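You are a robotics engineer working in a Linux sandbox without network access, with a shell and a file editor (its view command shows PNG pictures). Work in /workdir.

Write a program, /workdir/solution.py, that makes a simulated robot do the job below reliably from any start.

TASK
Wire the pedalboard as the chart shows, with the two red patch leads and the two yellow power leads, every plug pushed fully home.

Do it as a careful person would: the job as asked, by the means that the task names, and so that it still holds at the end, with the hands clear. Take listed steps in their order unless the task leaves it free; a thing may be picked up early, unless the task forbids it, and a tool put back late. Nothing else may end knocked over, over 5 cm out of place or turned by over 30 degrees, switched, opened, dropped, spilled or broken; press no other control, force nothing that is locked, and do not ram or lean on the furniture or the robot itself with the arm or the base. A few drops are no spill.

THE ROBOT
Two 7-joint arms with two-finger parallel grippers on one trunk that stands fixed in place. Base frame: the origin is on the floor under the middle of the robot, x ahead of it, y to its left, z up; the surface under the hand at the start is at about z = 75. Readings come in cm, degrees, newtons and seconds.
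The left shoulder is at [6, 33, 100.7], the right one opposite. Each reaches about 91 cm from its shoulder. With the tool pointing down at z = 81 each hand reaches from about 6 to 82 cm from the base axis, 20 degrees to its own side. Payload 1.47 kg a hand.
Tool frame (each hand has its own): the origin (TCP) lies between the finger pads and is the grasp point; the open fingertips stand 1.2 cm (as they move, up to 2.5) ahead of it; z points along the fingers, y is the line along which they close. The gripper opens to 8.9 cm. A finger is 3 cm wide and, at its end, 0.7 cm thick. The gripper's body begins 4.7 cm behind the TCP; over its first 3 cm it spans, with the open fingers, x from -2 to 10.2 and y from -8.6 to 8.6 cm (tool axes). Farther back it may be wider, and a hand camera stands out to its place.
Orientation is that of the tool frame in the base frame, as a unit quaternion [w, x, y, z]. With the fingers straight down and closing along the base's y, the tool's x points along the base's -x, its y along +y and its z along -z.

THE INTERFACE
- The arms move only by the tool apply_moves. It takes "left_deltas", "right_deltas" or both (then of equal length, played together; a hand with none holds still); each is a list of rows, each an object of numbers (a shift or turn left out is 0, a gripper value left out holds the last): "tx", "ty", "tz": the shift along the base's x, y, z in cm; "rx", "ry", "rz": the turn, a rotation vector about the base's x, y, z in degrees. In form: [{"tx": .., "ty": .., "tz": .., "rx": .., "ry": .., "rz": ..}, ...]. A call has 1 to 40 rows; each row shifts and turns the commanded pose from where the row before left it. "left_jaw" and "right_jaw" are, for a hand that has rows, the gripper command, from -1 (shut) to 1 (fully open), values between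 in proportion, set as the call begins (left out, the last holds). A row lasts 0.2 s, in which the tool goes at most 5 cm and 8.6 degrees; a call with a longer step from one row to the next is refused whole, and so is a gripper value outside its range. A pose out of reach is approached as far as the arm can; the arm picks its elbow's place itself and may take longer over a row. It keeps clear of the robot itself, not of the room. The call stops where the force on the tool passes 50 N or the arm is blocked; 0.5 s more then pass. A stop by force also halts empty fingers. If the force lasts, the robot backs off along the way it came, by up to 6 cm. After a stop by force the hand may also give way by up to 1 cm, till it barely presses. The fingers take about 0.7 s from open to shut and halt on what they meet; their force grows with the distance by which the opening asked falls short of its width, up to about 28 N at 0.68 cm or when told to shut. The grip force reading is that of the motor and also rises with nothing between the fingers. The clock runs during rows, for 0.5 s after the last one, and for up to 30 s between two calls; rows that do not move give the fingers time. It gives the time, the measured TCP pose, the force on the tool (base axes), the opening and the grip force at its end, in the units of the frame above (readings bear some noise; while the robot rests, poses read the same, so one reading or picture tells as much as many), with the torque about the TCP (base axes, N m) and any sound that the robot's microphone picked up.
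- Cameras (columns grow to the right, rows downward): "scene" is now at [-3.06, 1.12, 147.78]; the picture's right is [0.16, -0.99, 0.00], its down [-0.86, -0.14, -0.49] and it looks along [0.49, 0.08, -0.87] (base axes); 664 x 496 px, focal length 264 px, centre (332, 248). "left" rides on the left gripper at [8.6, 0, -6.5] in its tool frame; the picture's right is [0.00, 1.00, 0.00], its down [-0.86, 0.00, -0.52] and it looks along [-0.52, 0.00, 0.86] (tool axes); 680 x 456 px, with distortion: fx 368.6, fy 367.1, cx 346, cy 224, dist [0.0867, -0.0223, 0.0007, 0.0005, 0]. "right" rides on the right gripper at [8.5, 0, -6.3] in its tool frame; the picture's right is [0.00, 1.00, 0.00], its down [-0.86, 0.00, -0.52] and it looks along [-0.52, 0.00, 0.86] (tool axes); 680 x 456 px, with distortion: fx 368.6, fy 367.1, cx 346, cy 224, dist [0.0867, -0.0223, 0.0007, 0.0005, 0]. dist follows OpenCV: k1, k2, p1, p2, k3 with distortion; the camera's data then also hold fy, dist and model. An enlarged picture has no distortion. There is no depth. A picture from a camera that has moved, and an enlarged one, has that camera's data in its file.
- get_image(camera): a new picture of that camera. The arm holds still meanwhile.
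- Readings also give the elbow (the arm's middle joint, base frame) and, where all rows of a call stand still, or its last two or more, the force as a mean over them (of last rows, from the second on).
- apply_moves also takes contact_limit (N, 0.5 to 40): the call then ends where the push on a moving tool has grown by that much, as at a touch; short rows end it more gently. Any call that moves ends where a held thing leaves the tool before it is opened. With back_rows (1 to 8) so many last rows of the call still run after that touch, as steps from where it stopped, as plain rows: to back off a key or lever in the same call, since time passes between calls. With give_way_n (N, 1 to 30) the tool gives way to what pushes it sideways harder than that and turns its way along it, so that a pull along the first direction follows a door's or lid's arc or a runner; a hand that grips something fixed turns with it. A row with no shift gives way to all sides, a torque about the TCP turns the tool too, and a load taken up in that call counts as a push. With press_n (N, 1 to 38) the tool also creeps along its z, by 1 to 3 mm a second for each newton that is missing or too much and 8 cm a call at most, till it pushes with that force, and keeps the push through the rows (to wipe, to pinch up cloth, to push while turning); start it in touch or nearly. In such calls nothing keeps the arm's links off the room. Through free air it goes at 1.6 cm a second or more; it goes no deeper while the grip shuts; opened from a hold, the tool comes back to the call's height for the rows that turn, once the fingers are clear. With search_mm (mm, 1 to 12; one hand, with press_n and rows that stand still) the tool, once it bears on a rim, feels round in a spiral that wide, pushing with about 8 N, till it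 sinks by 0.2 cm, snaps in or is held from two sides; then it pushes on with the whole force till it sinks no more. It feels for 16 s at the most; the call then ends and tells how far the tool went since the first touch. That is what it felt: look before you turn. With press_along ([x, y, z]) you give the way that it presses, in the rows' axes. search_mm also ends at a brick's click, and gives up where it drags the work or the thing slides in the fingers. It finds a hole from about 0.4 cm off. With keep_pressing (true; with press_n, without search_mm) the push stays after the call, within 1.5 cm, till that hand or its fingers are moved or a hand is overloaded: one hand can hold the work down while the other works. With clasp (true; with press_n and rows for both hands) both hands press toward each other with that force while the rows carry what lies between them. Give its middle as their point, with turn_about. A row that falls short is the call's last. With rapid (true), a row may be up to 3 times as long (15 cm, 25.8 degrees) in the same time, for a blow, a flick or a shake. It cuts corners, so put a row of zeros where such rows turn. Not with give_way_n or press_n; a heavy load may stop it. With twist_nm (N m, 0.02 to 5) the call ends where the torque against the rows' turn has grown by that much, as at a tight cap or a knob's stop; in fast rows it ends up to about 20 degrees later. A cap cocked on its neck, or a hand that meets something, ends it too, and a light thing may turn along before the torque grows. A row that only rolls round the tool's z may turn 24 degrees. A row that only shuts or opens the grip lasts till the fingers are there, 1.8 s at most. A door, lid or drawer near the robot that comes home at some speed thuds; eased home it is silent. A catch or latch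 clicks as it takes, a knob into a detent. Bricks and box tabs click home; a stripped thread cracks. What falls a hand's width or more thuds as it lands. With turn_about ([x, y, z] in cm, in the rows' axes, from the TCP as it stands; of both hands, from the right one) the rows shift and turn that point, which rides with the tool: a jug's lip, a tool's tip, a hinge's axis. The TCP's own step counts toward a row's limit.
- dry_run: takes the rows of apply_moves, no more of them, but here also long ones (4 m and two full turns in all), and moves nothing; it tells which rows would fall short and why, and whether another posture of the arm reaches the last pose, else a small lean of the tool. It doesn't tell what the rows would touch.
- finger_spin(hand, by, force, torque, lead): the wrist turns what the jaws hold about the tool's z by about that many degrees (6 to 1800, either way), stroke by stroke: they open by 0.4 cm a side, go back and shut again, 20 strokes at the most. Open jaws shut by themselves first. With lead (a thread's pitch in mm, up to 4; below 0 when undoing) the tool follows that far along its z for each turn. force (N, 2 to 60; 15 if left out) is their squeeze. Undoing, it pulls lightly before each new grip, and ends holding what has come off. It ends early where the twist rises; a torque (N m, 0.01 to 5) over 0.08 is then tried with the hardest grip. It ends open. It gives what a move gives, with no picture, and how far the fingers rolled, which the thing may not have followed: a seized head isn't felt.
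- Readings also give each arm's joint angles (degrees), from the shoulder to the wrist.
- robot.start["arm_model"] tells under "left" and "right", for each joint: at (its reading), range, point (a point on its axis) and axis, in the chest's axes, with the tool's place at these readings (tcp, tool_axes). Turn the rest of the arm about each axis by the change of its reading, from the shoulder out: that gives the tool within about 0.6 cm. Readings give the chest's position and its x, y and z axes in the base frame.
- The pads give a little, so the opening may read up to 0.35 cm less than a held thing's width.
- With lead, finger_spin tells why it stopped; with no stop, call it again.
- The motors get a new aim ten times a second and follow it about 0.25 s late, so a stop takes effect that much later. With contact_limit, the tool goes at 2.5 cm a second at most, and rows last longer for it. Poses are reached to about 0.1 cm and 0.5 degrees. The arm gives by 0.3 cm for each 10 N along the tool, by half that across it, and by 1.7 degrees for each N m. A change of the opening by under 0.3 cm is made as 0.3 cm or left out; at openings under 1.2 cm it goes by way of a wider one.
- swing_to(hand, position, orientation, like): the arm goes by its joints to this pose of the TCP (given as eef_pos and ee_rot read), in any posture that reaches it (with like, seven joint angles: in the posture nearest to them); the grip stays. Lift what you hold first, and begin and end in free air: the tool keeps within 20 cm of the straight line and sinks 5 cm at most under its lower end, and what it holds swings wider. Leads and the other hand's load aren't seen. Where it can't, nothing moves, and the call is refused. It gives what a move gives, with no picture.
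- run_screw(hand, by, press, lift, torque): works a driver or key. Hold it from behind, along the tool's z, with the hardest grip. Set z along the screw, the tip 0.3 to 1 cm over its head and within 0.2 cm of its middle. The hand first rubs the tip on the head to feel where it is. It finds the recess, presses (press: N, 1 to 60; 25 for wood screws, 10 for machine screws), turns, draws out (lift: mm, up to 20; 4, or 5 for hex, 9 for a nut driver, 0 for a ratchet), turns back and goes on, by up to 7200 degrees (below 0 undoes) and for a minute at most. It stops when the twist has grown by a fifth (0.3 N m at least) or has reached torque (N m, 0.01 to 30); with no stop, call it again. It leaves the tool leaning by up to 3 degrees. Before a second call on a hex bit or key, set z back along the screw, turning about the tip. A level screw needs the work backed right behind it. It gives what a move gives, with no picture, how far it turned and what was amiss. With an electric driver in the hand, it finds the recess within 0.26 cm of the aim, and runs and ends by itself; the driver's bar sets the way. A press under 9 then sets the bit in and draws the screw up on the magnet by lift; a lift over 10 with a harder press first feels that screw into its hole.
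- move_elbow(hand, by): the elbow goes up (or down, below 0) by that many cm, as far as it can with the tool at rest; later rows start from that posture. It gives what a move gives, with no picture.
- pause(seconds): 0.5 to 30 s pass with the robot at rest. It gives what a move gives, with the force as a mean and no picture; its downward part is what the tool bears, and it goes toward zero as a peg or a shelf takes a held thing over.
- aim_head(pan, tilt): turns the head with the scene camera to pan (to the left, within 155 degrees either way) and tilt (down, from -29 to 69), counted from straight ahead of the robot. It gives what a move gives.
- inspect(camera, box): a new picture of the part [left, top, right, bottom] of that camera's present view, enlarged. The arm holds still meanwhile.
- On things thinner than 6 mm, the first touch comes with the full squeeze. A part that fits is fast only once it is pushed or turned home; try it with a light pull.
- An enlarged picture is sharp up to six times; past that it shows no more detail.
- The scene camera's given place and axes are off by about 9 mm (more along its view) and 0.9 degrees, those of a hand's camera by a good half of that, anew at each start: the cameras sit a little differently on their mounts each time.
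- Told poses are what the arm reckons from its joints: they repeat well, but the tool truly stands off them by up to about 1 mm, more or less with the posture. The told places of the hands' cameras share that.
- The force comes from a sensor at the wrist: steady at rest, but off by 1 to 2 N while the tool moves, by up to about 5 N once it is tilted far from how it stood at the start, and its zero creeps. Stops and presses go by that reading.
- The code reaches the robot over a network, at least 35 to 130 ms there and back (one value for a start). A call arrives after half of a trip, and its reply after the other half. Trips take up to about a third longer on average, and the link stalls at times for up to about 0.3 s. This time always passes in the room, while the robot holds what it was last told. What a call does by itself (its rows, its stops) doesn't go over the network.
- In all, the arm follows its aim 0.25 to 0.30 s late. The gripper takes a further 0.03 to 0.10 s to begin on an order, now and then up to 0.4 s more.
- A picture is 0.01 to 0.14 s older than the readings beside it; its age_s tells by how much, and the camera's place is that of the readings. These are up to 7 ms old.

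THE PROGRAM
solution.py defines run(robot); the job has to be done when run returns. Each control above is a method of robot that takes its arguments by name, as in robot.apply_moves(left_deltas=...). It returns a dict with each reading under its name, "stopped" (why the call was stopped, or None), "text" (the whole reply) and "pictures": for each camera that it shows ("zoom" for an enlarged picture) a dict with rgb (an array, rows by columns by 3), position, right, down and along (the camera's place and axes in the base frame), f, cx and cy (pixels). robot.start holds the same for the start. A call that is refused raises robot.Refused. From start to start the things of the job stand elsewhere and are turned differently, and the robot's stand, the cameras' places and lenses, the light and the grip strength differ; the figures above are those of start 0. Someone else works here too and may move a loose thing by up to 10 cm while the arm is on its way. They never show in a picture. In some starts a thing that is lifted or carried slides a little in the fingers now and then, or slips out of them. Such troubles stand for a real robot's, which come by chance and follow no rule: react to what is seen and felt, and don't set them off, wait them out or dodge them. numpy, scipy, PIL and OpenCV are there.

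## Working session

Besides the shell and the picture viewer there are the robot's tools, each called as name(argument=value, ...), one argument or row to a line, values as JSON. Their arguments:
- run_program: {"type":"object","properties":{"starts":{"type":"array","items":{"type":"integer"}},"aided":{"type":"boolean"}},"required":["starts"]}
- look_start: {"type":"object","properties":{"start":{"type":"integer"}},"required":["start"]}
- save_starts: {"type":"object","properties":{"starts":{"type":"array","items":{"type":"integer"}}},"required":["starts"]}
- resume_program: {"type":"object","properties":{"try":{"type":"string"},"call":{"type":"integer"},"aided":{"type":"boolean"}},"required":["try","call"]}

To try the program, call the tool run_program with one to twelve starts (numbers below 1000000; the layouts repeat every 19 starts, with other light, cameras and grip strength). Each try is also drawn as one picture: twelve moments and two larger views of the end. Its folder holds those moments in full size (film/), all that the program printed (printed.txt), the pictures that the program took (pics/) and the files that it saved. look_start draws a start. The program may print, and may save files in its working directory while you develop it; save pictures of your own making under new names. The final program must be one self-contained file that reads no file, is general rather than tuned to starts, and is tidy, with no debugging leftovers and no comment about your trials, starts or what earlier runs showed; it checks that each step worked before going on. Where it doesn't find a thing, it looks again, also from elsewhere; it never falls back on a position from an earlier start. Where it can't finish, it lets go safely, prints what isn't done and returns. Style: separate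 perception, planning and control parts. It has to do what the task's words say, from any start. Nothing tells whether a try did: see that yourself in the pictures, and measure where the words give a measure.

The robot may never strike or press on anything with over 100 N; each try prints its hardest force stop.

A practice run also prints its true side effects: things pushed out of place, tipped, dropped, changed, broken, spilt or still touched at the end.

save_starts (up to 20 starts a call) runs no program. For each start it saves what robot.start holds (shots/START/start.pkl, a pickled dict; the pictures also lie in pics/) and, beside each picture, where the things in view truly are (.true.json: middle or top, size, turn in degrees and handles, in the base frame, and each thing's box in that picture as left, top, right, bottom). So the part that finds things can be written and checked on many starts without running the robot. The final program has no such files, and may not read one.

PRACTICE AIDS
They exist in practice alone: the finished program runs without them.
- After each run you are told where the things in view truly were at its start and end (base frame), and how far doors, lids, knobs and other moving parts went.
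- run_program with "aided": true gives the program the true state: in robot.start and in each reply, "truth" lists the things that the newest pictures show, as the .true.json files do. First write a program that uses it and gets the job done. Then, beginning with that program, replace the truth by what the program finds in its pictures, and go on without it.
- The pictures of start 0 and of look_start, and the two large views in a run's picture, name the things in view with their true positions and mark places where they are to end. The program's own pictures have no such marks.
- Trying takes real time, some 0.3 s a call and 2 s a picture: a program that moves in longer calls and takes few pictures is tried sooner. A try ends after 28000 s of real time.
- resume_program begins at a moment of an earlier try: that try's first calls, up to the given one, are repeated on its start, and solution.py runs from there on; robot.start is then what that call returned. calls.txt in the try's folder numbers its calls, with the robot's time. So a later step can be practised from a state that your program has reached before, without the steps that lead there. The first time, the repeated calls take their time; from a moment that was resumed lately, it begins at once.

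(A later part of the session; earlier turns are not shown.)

```bash
cd /workdir && wc -l src/*.py w/debug.py && cat build.sh && cat src/a_geometry.py && cat src/e_plan.py
```

```text
  231 src/a_geometry.py
  142 src/b_board.py
   60 src/c_chart.py
  336 src/d_leads.py
  528 src/e_plan.py
  439 src/f_control.py
   99 w/debug.py
 1835 total
#!/bin/bash
cd /workdir; cat src/[a-f]_*.py > solution.py
[ "$1" = final ] || cat w/debug.py >> solution.py
python3 -m py_compile solution.py && wc -l solution.py
"""Wire a pedalboard as its chart shows, with two red patch leads and two yellow power leads.

The file has four parts: geometry, perception (pictures to facts), planning (facts to the next
step) and control (steps to motions). Lengths are in cm, angles in degrees, forces in newtons.
"""
import itertools
from contextlib import suppress
from dataclasses import dataclass, replace
from functools import cached_property

import cv2
import numpy as np
from scipy import ndimage, optimize
from scipy.spatial.transform import Rotation

# ======================================================================================
# Geometry: the parts of the job, frames and cameras
# ======================================================================================

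UP = np.array([0.0, 0.0, 1.0])
HANDS = ("left", "right")
SIDE = {"left": 1, "right": -1}
OTHER = {"left": "right", "right": "left"}
TABLE_Z = 75.0


@dataclass(frozen=True)
class Kind:
    """A kind of lead: the sizes of its plugs, its cable and the socket that takes it."""
    colour: str
    shaft: float
    shaft_radius: float
    barrel: float
    radius: float
    boot: float
    boot_radius: float
    boot_end: float
    cable: float
    cable_radius: float
    rings: tuple


JACK = Kind("red", 3.0, 0.3175, 3.0, 0.7, 1.2, 0.56, 0.29, 23.7, 0.22, (0.36, 0.78))
POWER = Kind("yellow", 1.0, 0.275, 2.4, 0.5, 1.2, 0.4, 0.23, 37.6, 0.17, (0.33, 0.44, 0.62))
KINDS = (JACK, POWER)

# Sockets from left to right: place along the board's front (left is positive) and kind.
SOCKETS = {
    "fuzz IN": (22.4, JACK), "fuzz OUT": (14.8, JACK),
    "chorus IN": (10.0, JACK), "chorus DC": (6.2, POWER), "chorus OUT": (2.4, JACK),
    "delay IN": (-2.4, JACK), "delay DC": (-6.2, POWER), "delay OUT": (-10.0, JACK),
    "supply 18V": (-14.8, POWER), "supply 12V": (-18.6, POWER), "supply 9V": (-22.4, POWER),
}
SOCKET_HEIGHT = 5.4
PEDAL_PITCH = 12.4
PEDAL_HEIGHT = 8.0
KNOB_HEIGHT = 9.4
BOARD_HALF_LENGTH = 25.4
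BOARD_DEPTH = 12.2

# A hand's camera in the tool's frame: its place, and its picture's right, down and along.
CAMERA = np.array([8.6, 0.0, -6.5])
CAMERA_AXES = np.array([[0.0, 1.0, 0.0], [-0.855, 0.0, -0.519], [-0.519, 0.0, 0.855]])
FINGER_REACH = 2.52       # from the TCP to the tips of nearly shut fingers
FINGER_HALF_WIDTH = 1.5
FINGER_THICKNESS = 0.7
GRIP_SETBACK = 1.8        # from the front of a plug's barrel to the middle of the pads


def unit(vector):
    return vector / np.maximum(np.linalg.norm(vector, axis=-1, keepdims=True), 1e-9)


def heading(yaw, pitch=0.0):
    """Unit vector with that compass angle and that rise."""
    yaw, pitch = np.radians(np.broadcast_arrays(yaw, pitch))
    return np.stack([np.cos(yaw) * np.cos(pitch), np.sin(yaw) * np.cos(pitch), np.sin(pitch)], -1)


def yaw_of(vector):
    return np.degrees(np.arctan2(vector[..., 1], vector[..., 0]))


def wrap(angle):
    return (angle + 180.0) % 360.0 - 180.0


def gap(a, b):
    """Level distance between points."""
    return np.linalg.norm(a[..., :2] - b[..., :2], axis=-1)


@dataclass(frozen=True)
class Board:
    """The board's frame: u runs out of its front, v to the left, h up from the table."""
    x: float
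    y: float
    table: float
    yaw: float

    @property
    def inward(self):
        return heading(self.yaw)

    def at(self, u, v, h=0.0):
        u, v, h = (np.asarray(c, float)[..., None] for c in (u, v, h))
        origin = np.array([self.x, self.y, self.table])
        return origin - u * self.inward + v * heading(self.yaw + 90) + h * UP

    def local(self, points):
        axes = np.array([-self.inward, heading(self.yaw + 90), UP])
        return (points - np.array([self.x, self.y, self.table])) @ axes.T

    def socket(self, name):
        return self.at(0.0, SOCKETS[name][0], SOCKET_HEIGHT)

    def moved_from(self, other):
        return max(gap(self.at(0, v), other.at(0, v)) for v in (-22.0, 22.0))


@dataclass(frozen=True, eq=False)
class Plug:
    """A plug: `neck` is on its axis where boot and barrel meet; `axis` points to the tip."""
    kind: Kind
    neck: np.ndarray
    axis: np.ndarray
    socket: str = None

    def at(self, along):
        return self.neck + np.asarray(along, float)[..., None] * self.axis

    @property
    def tip(self):
        return self.at(self.kind.barrel + self.kind.shaft)

    @property
    def tail(self):
        return self.at(-self.kind.boot)


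@dataclass(eq=False)
class Lead:
    """A lead: its plugs as far as seen, and its cable from the first of them on."""
    kind: Kind
    plugs: list
    cable: np.ndarray

    @property
    def sockets(self):
        return [plug.socket for plug in self.plugs if plug.socket]

    def cable_from(self, plug):
        return self.cable if plug is self.plugs[0] else self.cable[::-1]


@dataclass(frozen=True, eq=False)
class Pose:
    """A tool pose, fingers down: the hand's camera stands out along `yaw`, raised by `tilt`.

    The yaw counts whole turns, as the wrist does.
    """
    position: np.ndarray
    yaw: float
    tilt: float = 0.0
    lean: float = 0.0

    @property
    def axes(self):
        turn = Rotation.from_euler("ZXY", [self.yaw, self.lean, -self.tilt], degrees=True)
        return turn.as_matrix() @ np.diag([1.0, -1.0, -1.0])

    def shifted(self, shift):
        return replace(self, position=self.position + shift)

    def at_height(self, z):
        return self.shifted(UP * (z - self.position[2]))

    def place(self, plug):
        """A plug given in the tool's frame, in the base frame."""
        return Plug(plug.kind, self.position + self.axes @ plug.neck, self.axes @ plug.axis)


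class View:
    """A picture with its camera; `mount` is the camera's shift and turn from its told pose."""

    def __init__(self, picture, mount=np.zeros(6)):
        self.picture = picture
        self.rgb = picture["rgb"]
        axes = np.array([picture["right"], picture["down"], picture["along"]], float).T
        self.position = np.array(picture["position"], float) + axes @ mount[:3]
        self.axes = axes @ Rotation.from_rotvec(mount[3:], degrees=True).as_matrix()
        self.focal = np.array([picture["f"], picture.get("fy", picture["f"])], float)
        self.centre = np.array([picture["cx"], picture["cy"]], float)
        self.distortion = picture.get("dist", (0.0,) * 5)
        self.size = np.array(self.rgb.shape[1::-1])

    def project(self, points):
        local = (points - self.position) @ self.axes
        depth = np.maximum(local[..., 2], 1e-3)
        x, y = np.clip(local[..., 0] / depth, -1.8, 1.8), np.clip(local[..., 1] / depth, -1.8, 1.8)
        k1, k2, p1, p2, k3 = self.distortion
        r = x * x + y * y
        gain = 1 + r * (k1 + r * (k2 + r * k3))
        bent = [x * gain + 2 * p1 * x * y + p2 * (r + 2 * x * x),
                y * gain + 2 * p2 * x * y + p1 * (r + 2 * y * y)]
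        return np.stack(bent, -1) * self.focal + self.centre

    def margin(self, points):
        """How far inside the picture the points fall, in pixels."""
        pixels = self.project(points)
        return np.minimum(pixels, self.size - 1 - pixels).min(-1)

    def sample(self, points):
        """The colours seen at a two-dimensional grid of points."""
        pixels = self.project(points).astype(np.float32)
        colours = cv2.remap(self.rgb.astype(np.float32), pixels[..., 0], pixels[..., 1],
                            cv2.INTER_CUBIC, borderMode=cv2.BORDER_REPLICATE)
        return np.clip(colours, 0, 255)

    def box(self, points):
        """The part of the picture that holds the points."""
        pixels = self.project(np.reshape(points, (-1, 3)))
        low = np.clip(pixels.min(0), 0, self.size - 20)
        return [int(c) for c in np.r_[low, np.clip(pixels.max(0), low + 20, self.size)]]

    def onto(self, points, z):
        """Where the lines of sight through the points meet the level plane at z."""
        rays = points - self.position
        return self.position + rays * ((z - self.position[2]) / rays[..., 2:])


# ======================================================================================
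# Planning: which plug next, with which hand, and by which way
#
# The cables are springy and the plugs roll. A short red lead is wired one end after the other.
# A long yellow one would whip about, so it is drawn out and then held by both its plugs.
# ======================================================================================

SHOULDERS = {hand: np.array([6.0, 33.0 * SIDE[hand], 100.7]) for hand in HANDS}
EASY_YAW = {hand: -40.0 * SIDE[hand] for hand in HANDS}      # the middle of a wrist's range
PARKED = {hand: Pose(np.array([30.0, 48.0 * SIDE[hand], 108.0]), -70.0 * SIDE[hand])
          for hand in HANDS}
PARKED_JOINTS = [15.0, -47.0, -29.0, 130.0, -21.0, 92.0, -77.0]      # with the elbow drawn back
HOVER_HEIGHT = 13.5       # of the TCP: the fingertips pass over the knobs
CARRY_HEIGHT = 18.0       # of the TCP: a held lead's cable passes over the others
LOW_TIPS = 0.1            # height of the fingertips in a grasp on the table
HIGH_TIPS = 0.45          # the same where they have to shut above a cable
STAND_OFF = 3.0           # between a plug's tip and its socket before it goes in
TRAIL = 28.0              # how far behind the carrying hand a long lead's far plug is dragged

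# Points on the hand, with the fingers nearly shut: toward the camera, across, above the tips.
HAND_POINTS = np.array(
    [(x, side * y, h)
     for h, depth, y in ((0, 1.5, 2.1), (3, 1.6, 3.3), (5, 2.0, 4.3), (7.2, 2.0, 4.7))
     for x in (-depth, 0, depth) for side in (-1, -0.5, 0, 0.5, 1)]
    + [(x, y, 7.4) for x in (4, 6, 8, 10.3) for y in (-2.6, 0, 2.6)])


@dataclass
class Grasp:
    """A hand's pose on a lead's plug or, without one, on its cable; and the fingers' opening."""
    lead: Lead
    plug: Plug
    hand: str
    pose: Pose
    opening: float
    cost: float


@dataclass
class Step:
    """Take hold of a lead, carry it along `way`, and put each hand's plug into its socket.

    Without sockets the way ends on the table; without a way the plug is only pushed on in its
    socket. `spot` is where the way is to leave the lead's other plug.
    """
    grasp: Grasp
    way: list
    cost: float
    sockets: dict = None
    spot: np.ndarray = None


# ---- poses ----

def hover_pose(board, pose, height=HOVER_HEIGHT):
    return pose.at_height(board.table + height)


def grasp_pose(point, yaw, tips):
    """The pose with the fingers round a point and their tips at the level `tips`."""
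    return Pose(np.r_[point[:2], tips + FINGER_REACH], yaw)


def grip_point(plug):
    return plug.at(plug.kind.barrel - GRIP_SETBACK)


def plug_in_hand(plug, pose):
    """A plug in the frame of the tool that has shut on it, centred between the pads."""
    neck, axis = (plug.neck - pose.position) @ pose.axes, plug.axis @ pose.axes
    return Plug(plug.kind, neck * [1, 0, 1], unit(axis * [1, 0, 1]))


def aimed_pose(board, hand, held, socket, distance=STAND_OFF):
    """The tool pose that points a held plug straight at a socket, its tip that far from it.

    At a far socket the hand leans toward its shoulder, which only rolls the plug.
    """
    facing, hole = np.sign(held.axis[0]), board.socket(socket)
    yaw = EASY_YAW[hand] + wrap(board.yaw + 90 * (1 - facing) - EASY_YAW[hand])
    lean = -25.0 * facing * SIDE[hand] * ramp(gap(hole, SHOULDERS[hand]), 65, 75)
    pose = Pose(np.zeros(3), yaw, facing * np.degrees(np.arcsin(held.axis[2])), lean)
    return pose.shifted(hole - distance * board.inward - pose.place(held).tip)


def viewing_pose(target, yaw, tilt, distance):
    """The tool pose from which the hand's camera looks at a point from that distance."""
    axes = Pose(target, yaw, tilt).axes
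    return Pose(target - axes @ (distance * CAMERA_AXES[2] + CAMERA), yaw, tilt)


def watching_pose(board, hand, socket):
    """The pose from which a hand sees a socket and the plug before it from the side."""
    side = SIDE[hand]
    pose = Pose(board.at(18.0, SOCKETS[socket][0] + 28.5 * side, SOCKET_HEIGHT + 19.0),
                board.yaw + 90 * side, -20.0)
    return pose.shifted(-pose.axes @ CAMERA)


def calibration_pose(board, hand, number):
    """One of six poses from which a hand's camera sees the sockets from different sides."""
    along, turn, tilt, distance = ((0, 0, -25, 30), (0, 0, -22, 19), (3, 45, -15, 20),
                                   (3, -15, -15, 20), (-5, 0, -2, 24), (0, 25, -30, 24))[number]
    side = SIDE[hand]
    middle = np.clip(10 * side - board.y / 2, -16, 16)
    return viewing_pose(board.at(0, middle + along * side, SOCKET_HEIGHT),
                        board.yaw + (turn - 180) * side, tilt, distance)


def way_between(board, start, goal):
    """Back from the board, up, across and down again."""
    back = start.shifted(-board.inward * max(0.0, 5.5 - board.local(start.position)[0]))
    return [back] + [hover_pose(board, pose, CARRY_HEIGHT) for pose in (back, goal)] + [goal]


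# ---- what an arm can reach, and where the fingers have room ----

def reach_strain(hand, places):
    """How hard places are to reach with the fingers down: 0 at ease, 1 at about the limit."""
    distance = gap(places, SHOULDERS[hand])
    furthest = np.interp(places[..., 2], (85, 105, 120), (71, 64, 52))
    return np.maximum(np.maximum((distance - furthest + 14) / 14, (32 - distance) / 10), 0)


def strain(hand, pose):
    """How awkward a pose is for an arm and its wrist, on the same scale."""
    below_wrist = pose.position - 25.0 * pose.axes[:, 2] * [1, 1, 0]
    return max(reach_strain(hand, below_wrist), (abs(pose.yaw - EASY_YAW[hand]) - 110) / 55)


def wrist_yaws(hand, yaw):
    """The yaws within a wrist's range that lay the fingers along a line at that angle."""
    return [turn for turn in wrap(yaw) + 180.0 * np.arange(-2, 3)
            if abs(turn - EASY_YAW[hand]) < 175]


def board_clearance(survey, pose):
    """Least distance between a hand that stands on the table and the board with its plugs."""
    points = (pose.position - UP * FINGER_REACH + HAND_POINTS[:, :1] * heading(pose.yaw)
              + HAND_POINTS[:, 1:2] * heading(pose.yaw + 90) + HAND_POINTS[:, 2:] * UP)
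    u, v, h = survey.board.local(points).T
    least = np.maximum(u - 0.3, abs(v) - BOARD_HALF_LENGTH).min()
    for name in survey.proud:
        place, kind = SOCKETS[name]
        outside = [u - kind.barrel - kind.boot, abs(v - place) - kind.radius,
                   h - SOCKET_HEIGHT - kind.radius]
        least = min(least, np.max(outside, axis=0).min())
    return least


def lead_chain(lead):
    """Points along a whole lead, from tip to tip, with their radii."""
< truncated lines 397-492 >
...s barrel, on the table or in its socket."""
    kind, point, yaw = plug.kind, grip_point(plug), yaw_of(plug.axis)
    if not plug.socket:
        return table_grasps(survey, lead, plug, point, yaw)
    things = clutter(survey, lead, point, kind.shaft + GRIP_SETBACK + 0.5)
    tips, opening = point[2] - kind.radius - 0.2, 2 * kind.radius + 1.0
    cost = 6 * ramp(finger_room(things, point, yaw, opening, tips), 0.3, -0.5)
    poses = [(hand, grasp_pose(point, turn, tips))
             for hand in HANDS for turn in wrist_yaws(hand, yaw)]
    return [Grasp(lead, plug, hand, pose, opening, cost + 3 * strain(hand, pose) ** 2)
            for hand, pose in poses if strain(hand, pose) < 1.3]


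def cable_grasps(survey, lead, plug):
    """The ways to take a lead by its cable, just behind a plug."""
    cable = lead.cable_from(plug)
    return [grasp for index in range(3, min(len(cable) - 2, 12), 2)
            for grasp in table_grasps(survey, lead, None, cable[index],
                                      yaw_of(cable[index - 2] - cable[index + 2]))]


def backward_cost(grasp):
    """A plug is best held with its tip toward the hand's camera."""
    return 3.0 * (grasp.plug.axis @ heading(grasp.pose.yaw) < 0)


def start_pose(board, grasp):
    """Where a hand's way begins: on the table, or before the socket that it has drawn a plug from."""
    way_out = bool(grasp.plug.socket) * (STAND_OFF + grasp.plug.kind.shaft)
    return grasp.pose.shifted(-way_out * board.inward)


# ---- steps that wire a lead ----

def winding(lead, plug):
    """How far a lead turns in all, from its other end to this plug's tip (left is positive)."""
    path = np.r_[lead.cable_from(plug)[::-1], [plug.tip]]
    return wrap(np.diff(yaw_of(np.diff(path, axis=0)))).sum()


def aimings(survey, lead, plug, socket):
    """The grasps that can bring a plug before a socket, each with the pose there and a cost."""
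    for grasp in plug_grasps(survey, lead, plug):
        aimed = aimed_pose(survey.board, grasp.hand, plug_in_hand(plug, grasp.pose), socket)
        effort = strain(grasp.hand, aimed.shifted(survey.board.inward * (STAND_OFF + 2)))
        if effort < 1.3:
            yield grasp, aimed, (grasp.cost + backward_cost(grasp) + 3 * effort ** 2
                                 + 0.1 * abs(aimed.lean) + gap(plug.neck, aimed.position) / 15)


def finishes(survey, lead, plug, socket):
    """The ways to put in the loose plug of a lead whose other end is in."""
    for grasp, aimed, cost in aimings(survey, lead, plug, socket):
        twisted = abs(winding(lead, plug) + aimed.yaw - grasp.pose.yaw) > 360
        way = way_between(survey.board, grasp.pose, aimed)
        yield Step(grasp, way, cost + 3 * twisted, {grasp.hand: socket})


def landing_cost(survey, lead, socket, curl):
    """How bad the place is that a short lead's free plug swings to when the other one goes in.

    `curl` is the side to which the cable then bends away from the socket.
    """
    board, things, place = survey.board, clutter(survey, lead), SOCKETS[socket][0]
    rests = [board.at(12.4 + u, place + 13.6 * curl + v) for u in (-1, 0, 1) for v in (-1, 0, 1)]
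    room = np.array([[finger_room(things, rest, board.yaw + 72 * curl, 2.4, board.table + tips)
                      for tips in (LOW_TIPS, HIGH_TIPS)] for rest in rests])
    return ramp(room, 0.4, -0.6).mean(0) @ (6, 12)


def layings(survey, lead, plug, socket, mate):
    """The ways to begin a short lead: hang it up, let its free plug down aside, and plug it in."""
    board, turning, costs = survey.board, winding(lead, plug), {}
    for curl in (1, -1):
        crossed = curl * (SOCKETS[mate][0] - SOCKETS[socket][0]) < 0
        costs[curl] = (landing_cost(survey, lead, socket, curl) + 2.5 * crossed
                       + 12 * ramp(curl * turning, 0, -120))
    for (grasp, aimed, cost), curl in itertools.product(aimings(survey, lead, plug, socket), costs):
        spot = board.at(12.0, SOCKETS[socket][0] + 19 * curl)
        top = replace(aimed, position=spot + 9.0 * board.inward + 32.5 * UP)
        way = [hover_pose(board, start_pose(board, grasp), 24.0), top, top.shifted(-4 * UP),
               aimed.shifted(3 * UP), aimed]
        yield Step(grasp, way, cost + costs[curl] + 3 * strain(grasp.hand, top) ** 2,
                   {grasp.hand: socket}, spot)


def drawing_out(survey, lead, hand, start, far, tried=()):
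    """How a hand can draw a long lead out till its far plug lies clear for the other hand.

    `far` is where that plug lies now, and `tried` are places where it was no good. Gives the
    way from `start`, the spot that the plug is dragged to, and the cost.
    """
    board, side, loose = survey.board, SIDE[hand], loose_plugs(survey, lead)
    u, v = (grid.ravel() for grid in np.mgrid[8:27:2.0, -50:51:2.0])
    ends, spots, brush = board.at(u, v, CARRY_HEIGHT), np.tile(far, (len(u), 1)), np.zeros(len(u))
    for share in np.linspace(0.0, 1.0, 14):
        pull = (start.position + share * (ends - start.position) - spots) * [1, 1, 0]
        drag = np.maximum(np.linalg.norm(pull, axis=1) - TRAIL, 0)
        spots = spots + drag[:, None] * unit(pull)
        brush = np.maximum(brush, (drag > 0.5) * ramp(nearest_gap(spots, loose), 4.0, 1.5))
    costs = (ground_cost(survey, clutter(survey, lead), spots) + 0.08 * gap(spots, far) + 5 * brush
             + 0.6 * (TRAIL - gap(spots, ends))
             + 10 * ramp(side * (v - board.local(spots)[:, 1]), 24, 16)
             + 3 * reach_strain(hand, ends) ** 2 + 3 * reach_strain(OTHER[hand], spots) ** 2
             + 8 * ramp(nearest_gap(spots, np.reshape(tried, (-1, 3))), 7.0, 3.0))
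    best = costs.argmin()
    lifted = replace(hover_pose(board, start, CARRY_HEIGHT), tilt=0.0, lean=0.0)
    return [lifted, Pose(ends[best], board.yaw + 60 * side)], spots[best], costs[best]


def two_handed(survey, lead, plug, link):
    """The ways to begin a long lead by this plug, for both hands to wire it together."""
    board, sockets = survey.board, dict(zip(HANDS, sorted(link, key=lambda name: -SOCKETS[name][0])))
    ends = [other for other in lead.plugs if other is not plug]
    far = grip_point(ends[0]) if ends else lead.cable_from(plug)[-1]
    slack = lead.kind.cable - span(link)
    loop = board.at(*np.meshgrid(np.arange(4, 9 + slack / 2),
                                 np.arange(SOCKETS[sockets["right"]][0], SOCKETS[sockets["left"]][0])))
    buried = ramp(nearest_gap(loose_plugs(survey, lead), loop.reshape(-1, 3)), 3.0, 1.0).sum()
    for grasp in plug_grasps(survey, lead, plug):
        if not backward_cost(grasp):
            way, spot, cost = drawing_out(survey, lead, grasp.hand, start_pose(board, grasp), far,
                                          [] if ends else [far])
            cost += 4 * ramp(SIDE[grasp.hand] * winding(lead, plug), 0, 120)      # left twisted
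            cost += 3 * any(end.axis @ (way[-1].position - far) > 0 for end in ends)      # flipped
            yield Step(grasp, way, grasp.cost + cost + 5 * buried, sockets, spot)


def far_end(survey, step, spot, others):
    """The lead and the plug seen at about `spot` that aren't of the `others`; else a bare lead."""
    kind = step.grasp.lead.kind
    strangers = [plug for lead in others for plug in lead.plugs]
    seen = [(gap(grip_point(plug), spot) + 8 * (len(lead.plugs) - 1), lead, plug)
            for lead in survey.leads if lead.kind is kind and not lead.sockets
            for plug in lead.plugs if not any(same_plug(plug, other) for other in strangers)]
    distance, lead, plug = min(seen, key=lambda entry: entry[0], default=(np.inf, None, None))
    return (lead, plug) if distance < 18 else (None, None)


def second_grasps(survey, lead, plug, hand, partner):
    """A hand's grasps on a plug that keep well to its side of the other hand's pose, best first."""
    def cost(grasp):
        return grasp.cost + backward_cost(grasp)

    board = survey.board
    apart = SIDE[hand] * (board.local(plug.neck) - board.local(partner.position))[1]
    return sorted((grasp for grasp in plug_grasps(survey, lead, plug)
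                   if grasp.hand == hand and apart > 14 + backward_cost(grasp) * 2.5), key=cost)


def span(link):
    return abs(SOCKETS[link[0]][0] - SOCKETS[link[1]][0])


def open_links(survey, links):
    """The links that no lead makes yet."""
    return [link for link in links
            if not any(set(lead.sockets) == set(link) for lead in survey.leads)]


def wait_cost(link, todo):
    """Short links come first, so that the long leads come to lie on top; above all the red."""
    return sum(16.0 if SOCKETS[other[0]][1] is JACK else 3.0
               for other in todo if span(other) < span(link) - 1)


def haul_cost(survey, lead, link, todo):
    """What it costs in carrying to give that link to this lead rather than to the other one."""
    def haul(lead, link):
        return gap(lead.cable.mean(0), sum(map(survey.board.socket, link)) / 2) ** 2 / 100

    costs = [haul(lead, link) + haul(other, second) - haul(lead, second) - haul(other, link)
             for other in survey.leads if other is not lead and other.kind is lead.kind
             for second in todo if second != link and SOCKETS[second[0]][1] is lead.kind]
    return np.clip(max(costs, default=0.0), 0, 8)


def wiring_steps(survey, todo):
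    """Steps that finish a lead, begin one, or begin a begun one anew, each with an extra cost."""
    begun = any(len(lead.sockets) == 1 for lead in survey.leads)
    for lead, link in itertools.product(survey.leads, todo):
        if (SOCKETS[link[0]][1] is not lead.kind or len(lead.sockets) == 2
                or any(name in survey.proud and name not in lead.sockets for name in link)):
            continue
        choice = wait_cost(link, todo) + haul_cost(survey, lead, link, todo)
        for plug in lead.plugs:
            extra = choice + (9 if plug.socket else 25 * begun)
            if lead.sockets and not plug.socket:
                extra, steps = 0, [step for socket, mate in (link, link[::-1]) if mate in lead.sockets
                                   for step in finishes(survey, lead, plug, socket)]
            elif lead.kind is POWER:
                steps = two_handed(survey, lead, plug, link)
            else:
                steps = [*layings(survey, lead, plug, *link), *layings(survey, lead, plug, *link[::-1])]
            yield from ((step, extra) for step in steps)


# ---- steps that clear the way ----

def shifts(survey, lead, reserved):
    """The ways to lift an end of a loose lead to where it lies clear, also of `reserved` points."""
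    for plug in lead.plugs:
        origin = grip_point(plug)
        behind = clutter(survey, lead, origin, lead.kind.cable / 2)[:, :3]
        places, costs = open_ground(survey, np.r_[behind, reserved])
        moves, length = (places - origin) * [1, 1, 0], gap(places, origin)
        costs += 0.25 * length + 20 * ramp(length, 4, 2) + 0.15 * np.maximum(-moves @ plug.axis, 0)
        for grasp in plug_grasps(survey, lead, plug) or cable_grasps(survey, lead, plug):
            end = grasp.pose.shifted(moves[costs.argmin()])
            if board_clearance(survey, end) > 1:
                drop = 0.15 if grasp.plug else 0.6
                way = [grasp.pose.shifted(7 * UP), end.shifted(7 * UP), end.shifted(drop * UP)]
                yield Step(grasp, way, costs.min() + grasp.cost + 5 * (grasp.plug is None)
                           + 3 * strain(grasp.hand, end) ** 2)


def blocked_plugs(survey, lead):
    """The plugs on the table that can't be taken only because this other lead lies in the way."""
    without = replace(survey, leads=[other for other in survey.leads if other is not lead])
    return [plug for other in without.leads for plug in other.plugs
            if not any(plug_grasps(survey, other, end) for end in other.plugs if not end.socket)
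            and not plug.socket and plug_grasps(without, other, plug)]


def clearing_steps(survey, todo):
    """Steps that shift a loose lead which can't be taken, will be buried, or is in the way."""
    board = survey.board
    begun = any(len(lead.sockets) == 1 for lead in survey.leads)
    middles = [(SOCKETS[a][0] + SOCKETS[b][0]) / 2 for a, b in todo if SOCKETS[a][1] is JACK]
    loops = np.reshape([board.at(u, middle + v) for middle in middles
                        for u in range(4, 16) for v in range(-4, 5)], (-1, 3))
    for lead in survey.leads:
        waits = [wait_cost(link, todo) for link in todo if SOCKETS[link[0]][1] is lead.kind]
        if lead.sockets or not waits:
            continue
        waiting, blocked = lead.kind is POWER and len(loops) > 0, blocked_plugs(survey, lead)
        if waiting and all(nearest_gap(grip_point(plug), loops) < 2.5 for plug in lead.plugs):
            extra = -6 + 18 * begun
        elif not any(plug_grasps(survey, lead, plug) for plug in lead.plugs):
            extra = 4 + min(waits) + 14 * begun
        elif blocked:
            extra = 10
        else:
            extra = 22 + 14 * begun
        reserved = np.reshape([grip_point(plug) for plug in blocked], (-1, 3))
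        if waiting:
            reserved = np.r_[reserved, loops, board.at(13.0, np.arange(-18, 28.0))]
        yield from ((step, extra) for step in shifts(survey, lead, reserved))


def resting_way(survey, lead, pose):
    """The way on which a hand lays the plug that it holds on clear table close by."""
    places, costs = open_ground(survey, clutter(survey, lead))
    place = places[(costs + 0.4 * gap(places, pose.position)).argmin()]
    return way_between(survey.board, pose, grasp_pose(place, pose.yaw, survey.board.table + 0.4))


# ---- the choice ----

def repeat_cost(step, old):
    """What a step costs on top for being like one that has been taken and has led back here."""
    new_pose, old_pose = step.grasp.pose, old.grasp.pose
    same_place = gap(new_pose.position, old_pose.position) < 1.5
    same_hold = step.grasp.hand == old.grasp.hand and abs(new_pose.yaw - old_pose.yaw) < 30
    if step.spot is not None and step.grasp.plug.socket:
        return 3 * (old.spot is not None and gap(step.spot, old.spot) < 5) + same_place * same_hold
    return 2 * same_place * (1 + same_hold) + 2 * (not step.sockets and not old.sockets)


def next_steps(survey, links, unseated, taken):
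    """All steps that may help now, best first; `unseated` are sockets whose plugs aren't home."""
    todo = open_links(survey, links)
    options = [(Step(grasp, [], grasp.cost, {grasp.hand: plug.socket}), -20)
               for lead in survey.leads for plug in lead.plugs if plug.socket in unseated
               for grasp in plug_grasps(survey, lead, plug)]
    options += [*wiring_steps(survey, todo), *clearing_steps(survey, todo)]
    steps = [replace(step, cost=step.cost + extra + sum(repeat_cost(step, old) for old in taken))
             for step, extra in options]
    return sorted(steps, key=lambda step: step.cost)
```

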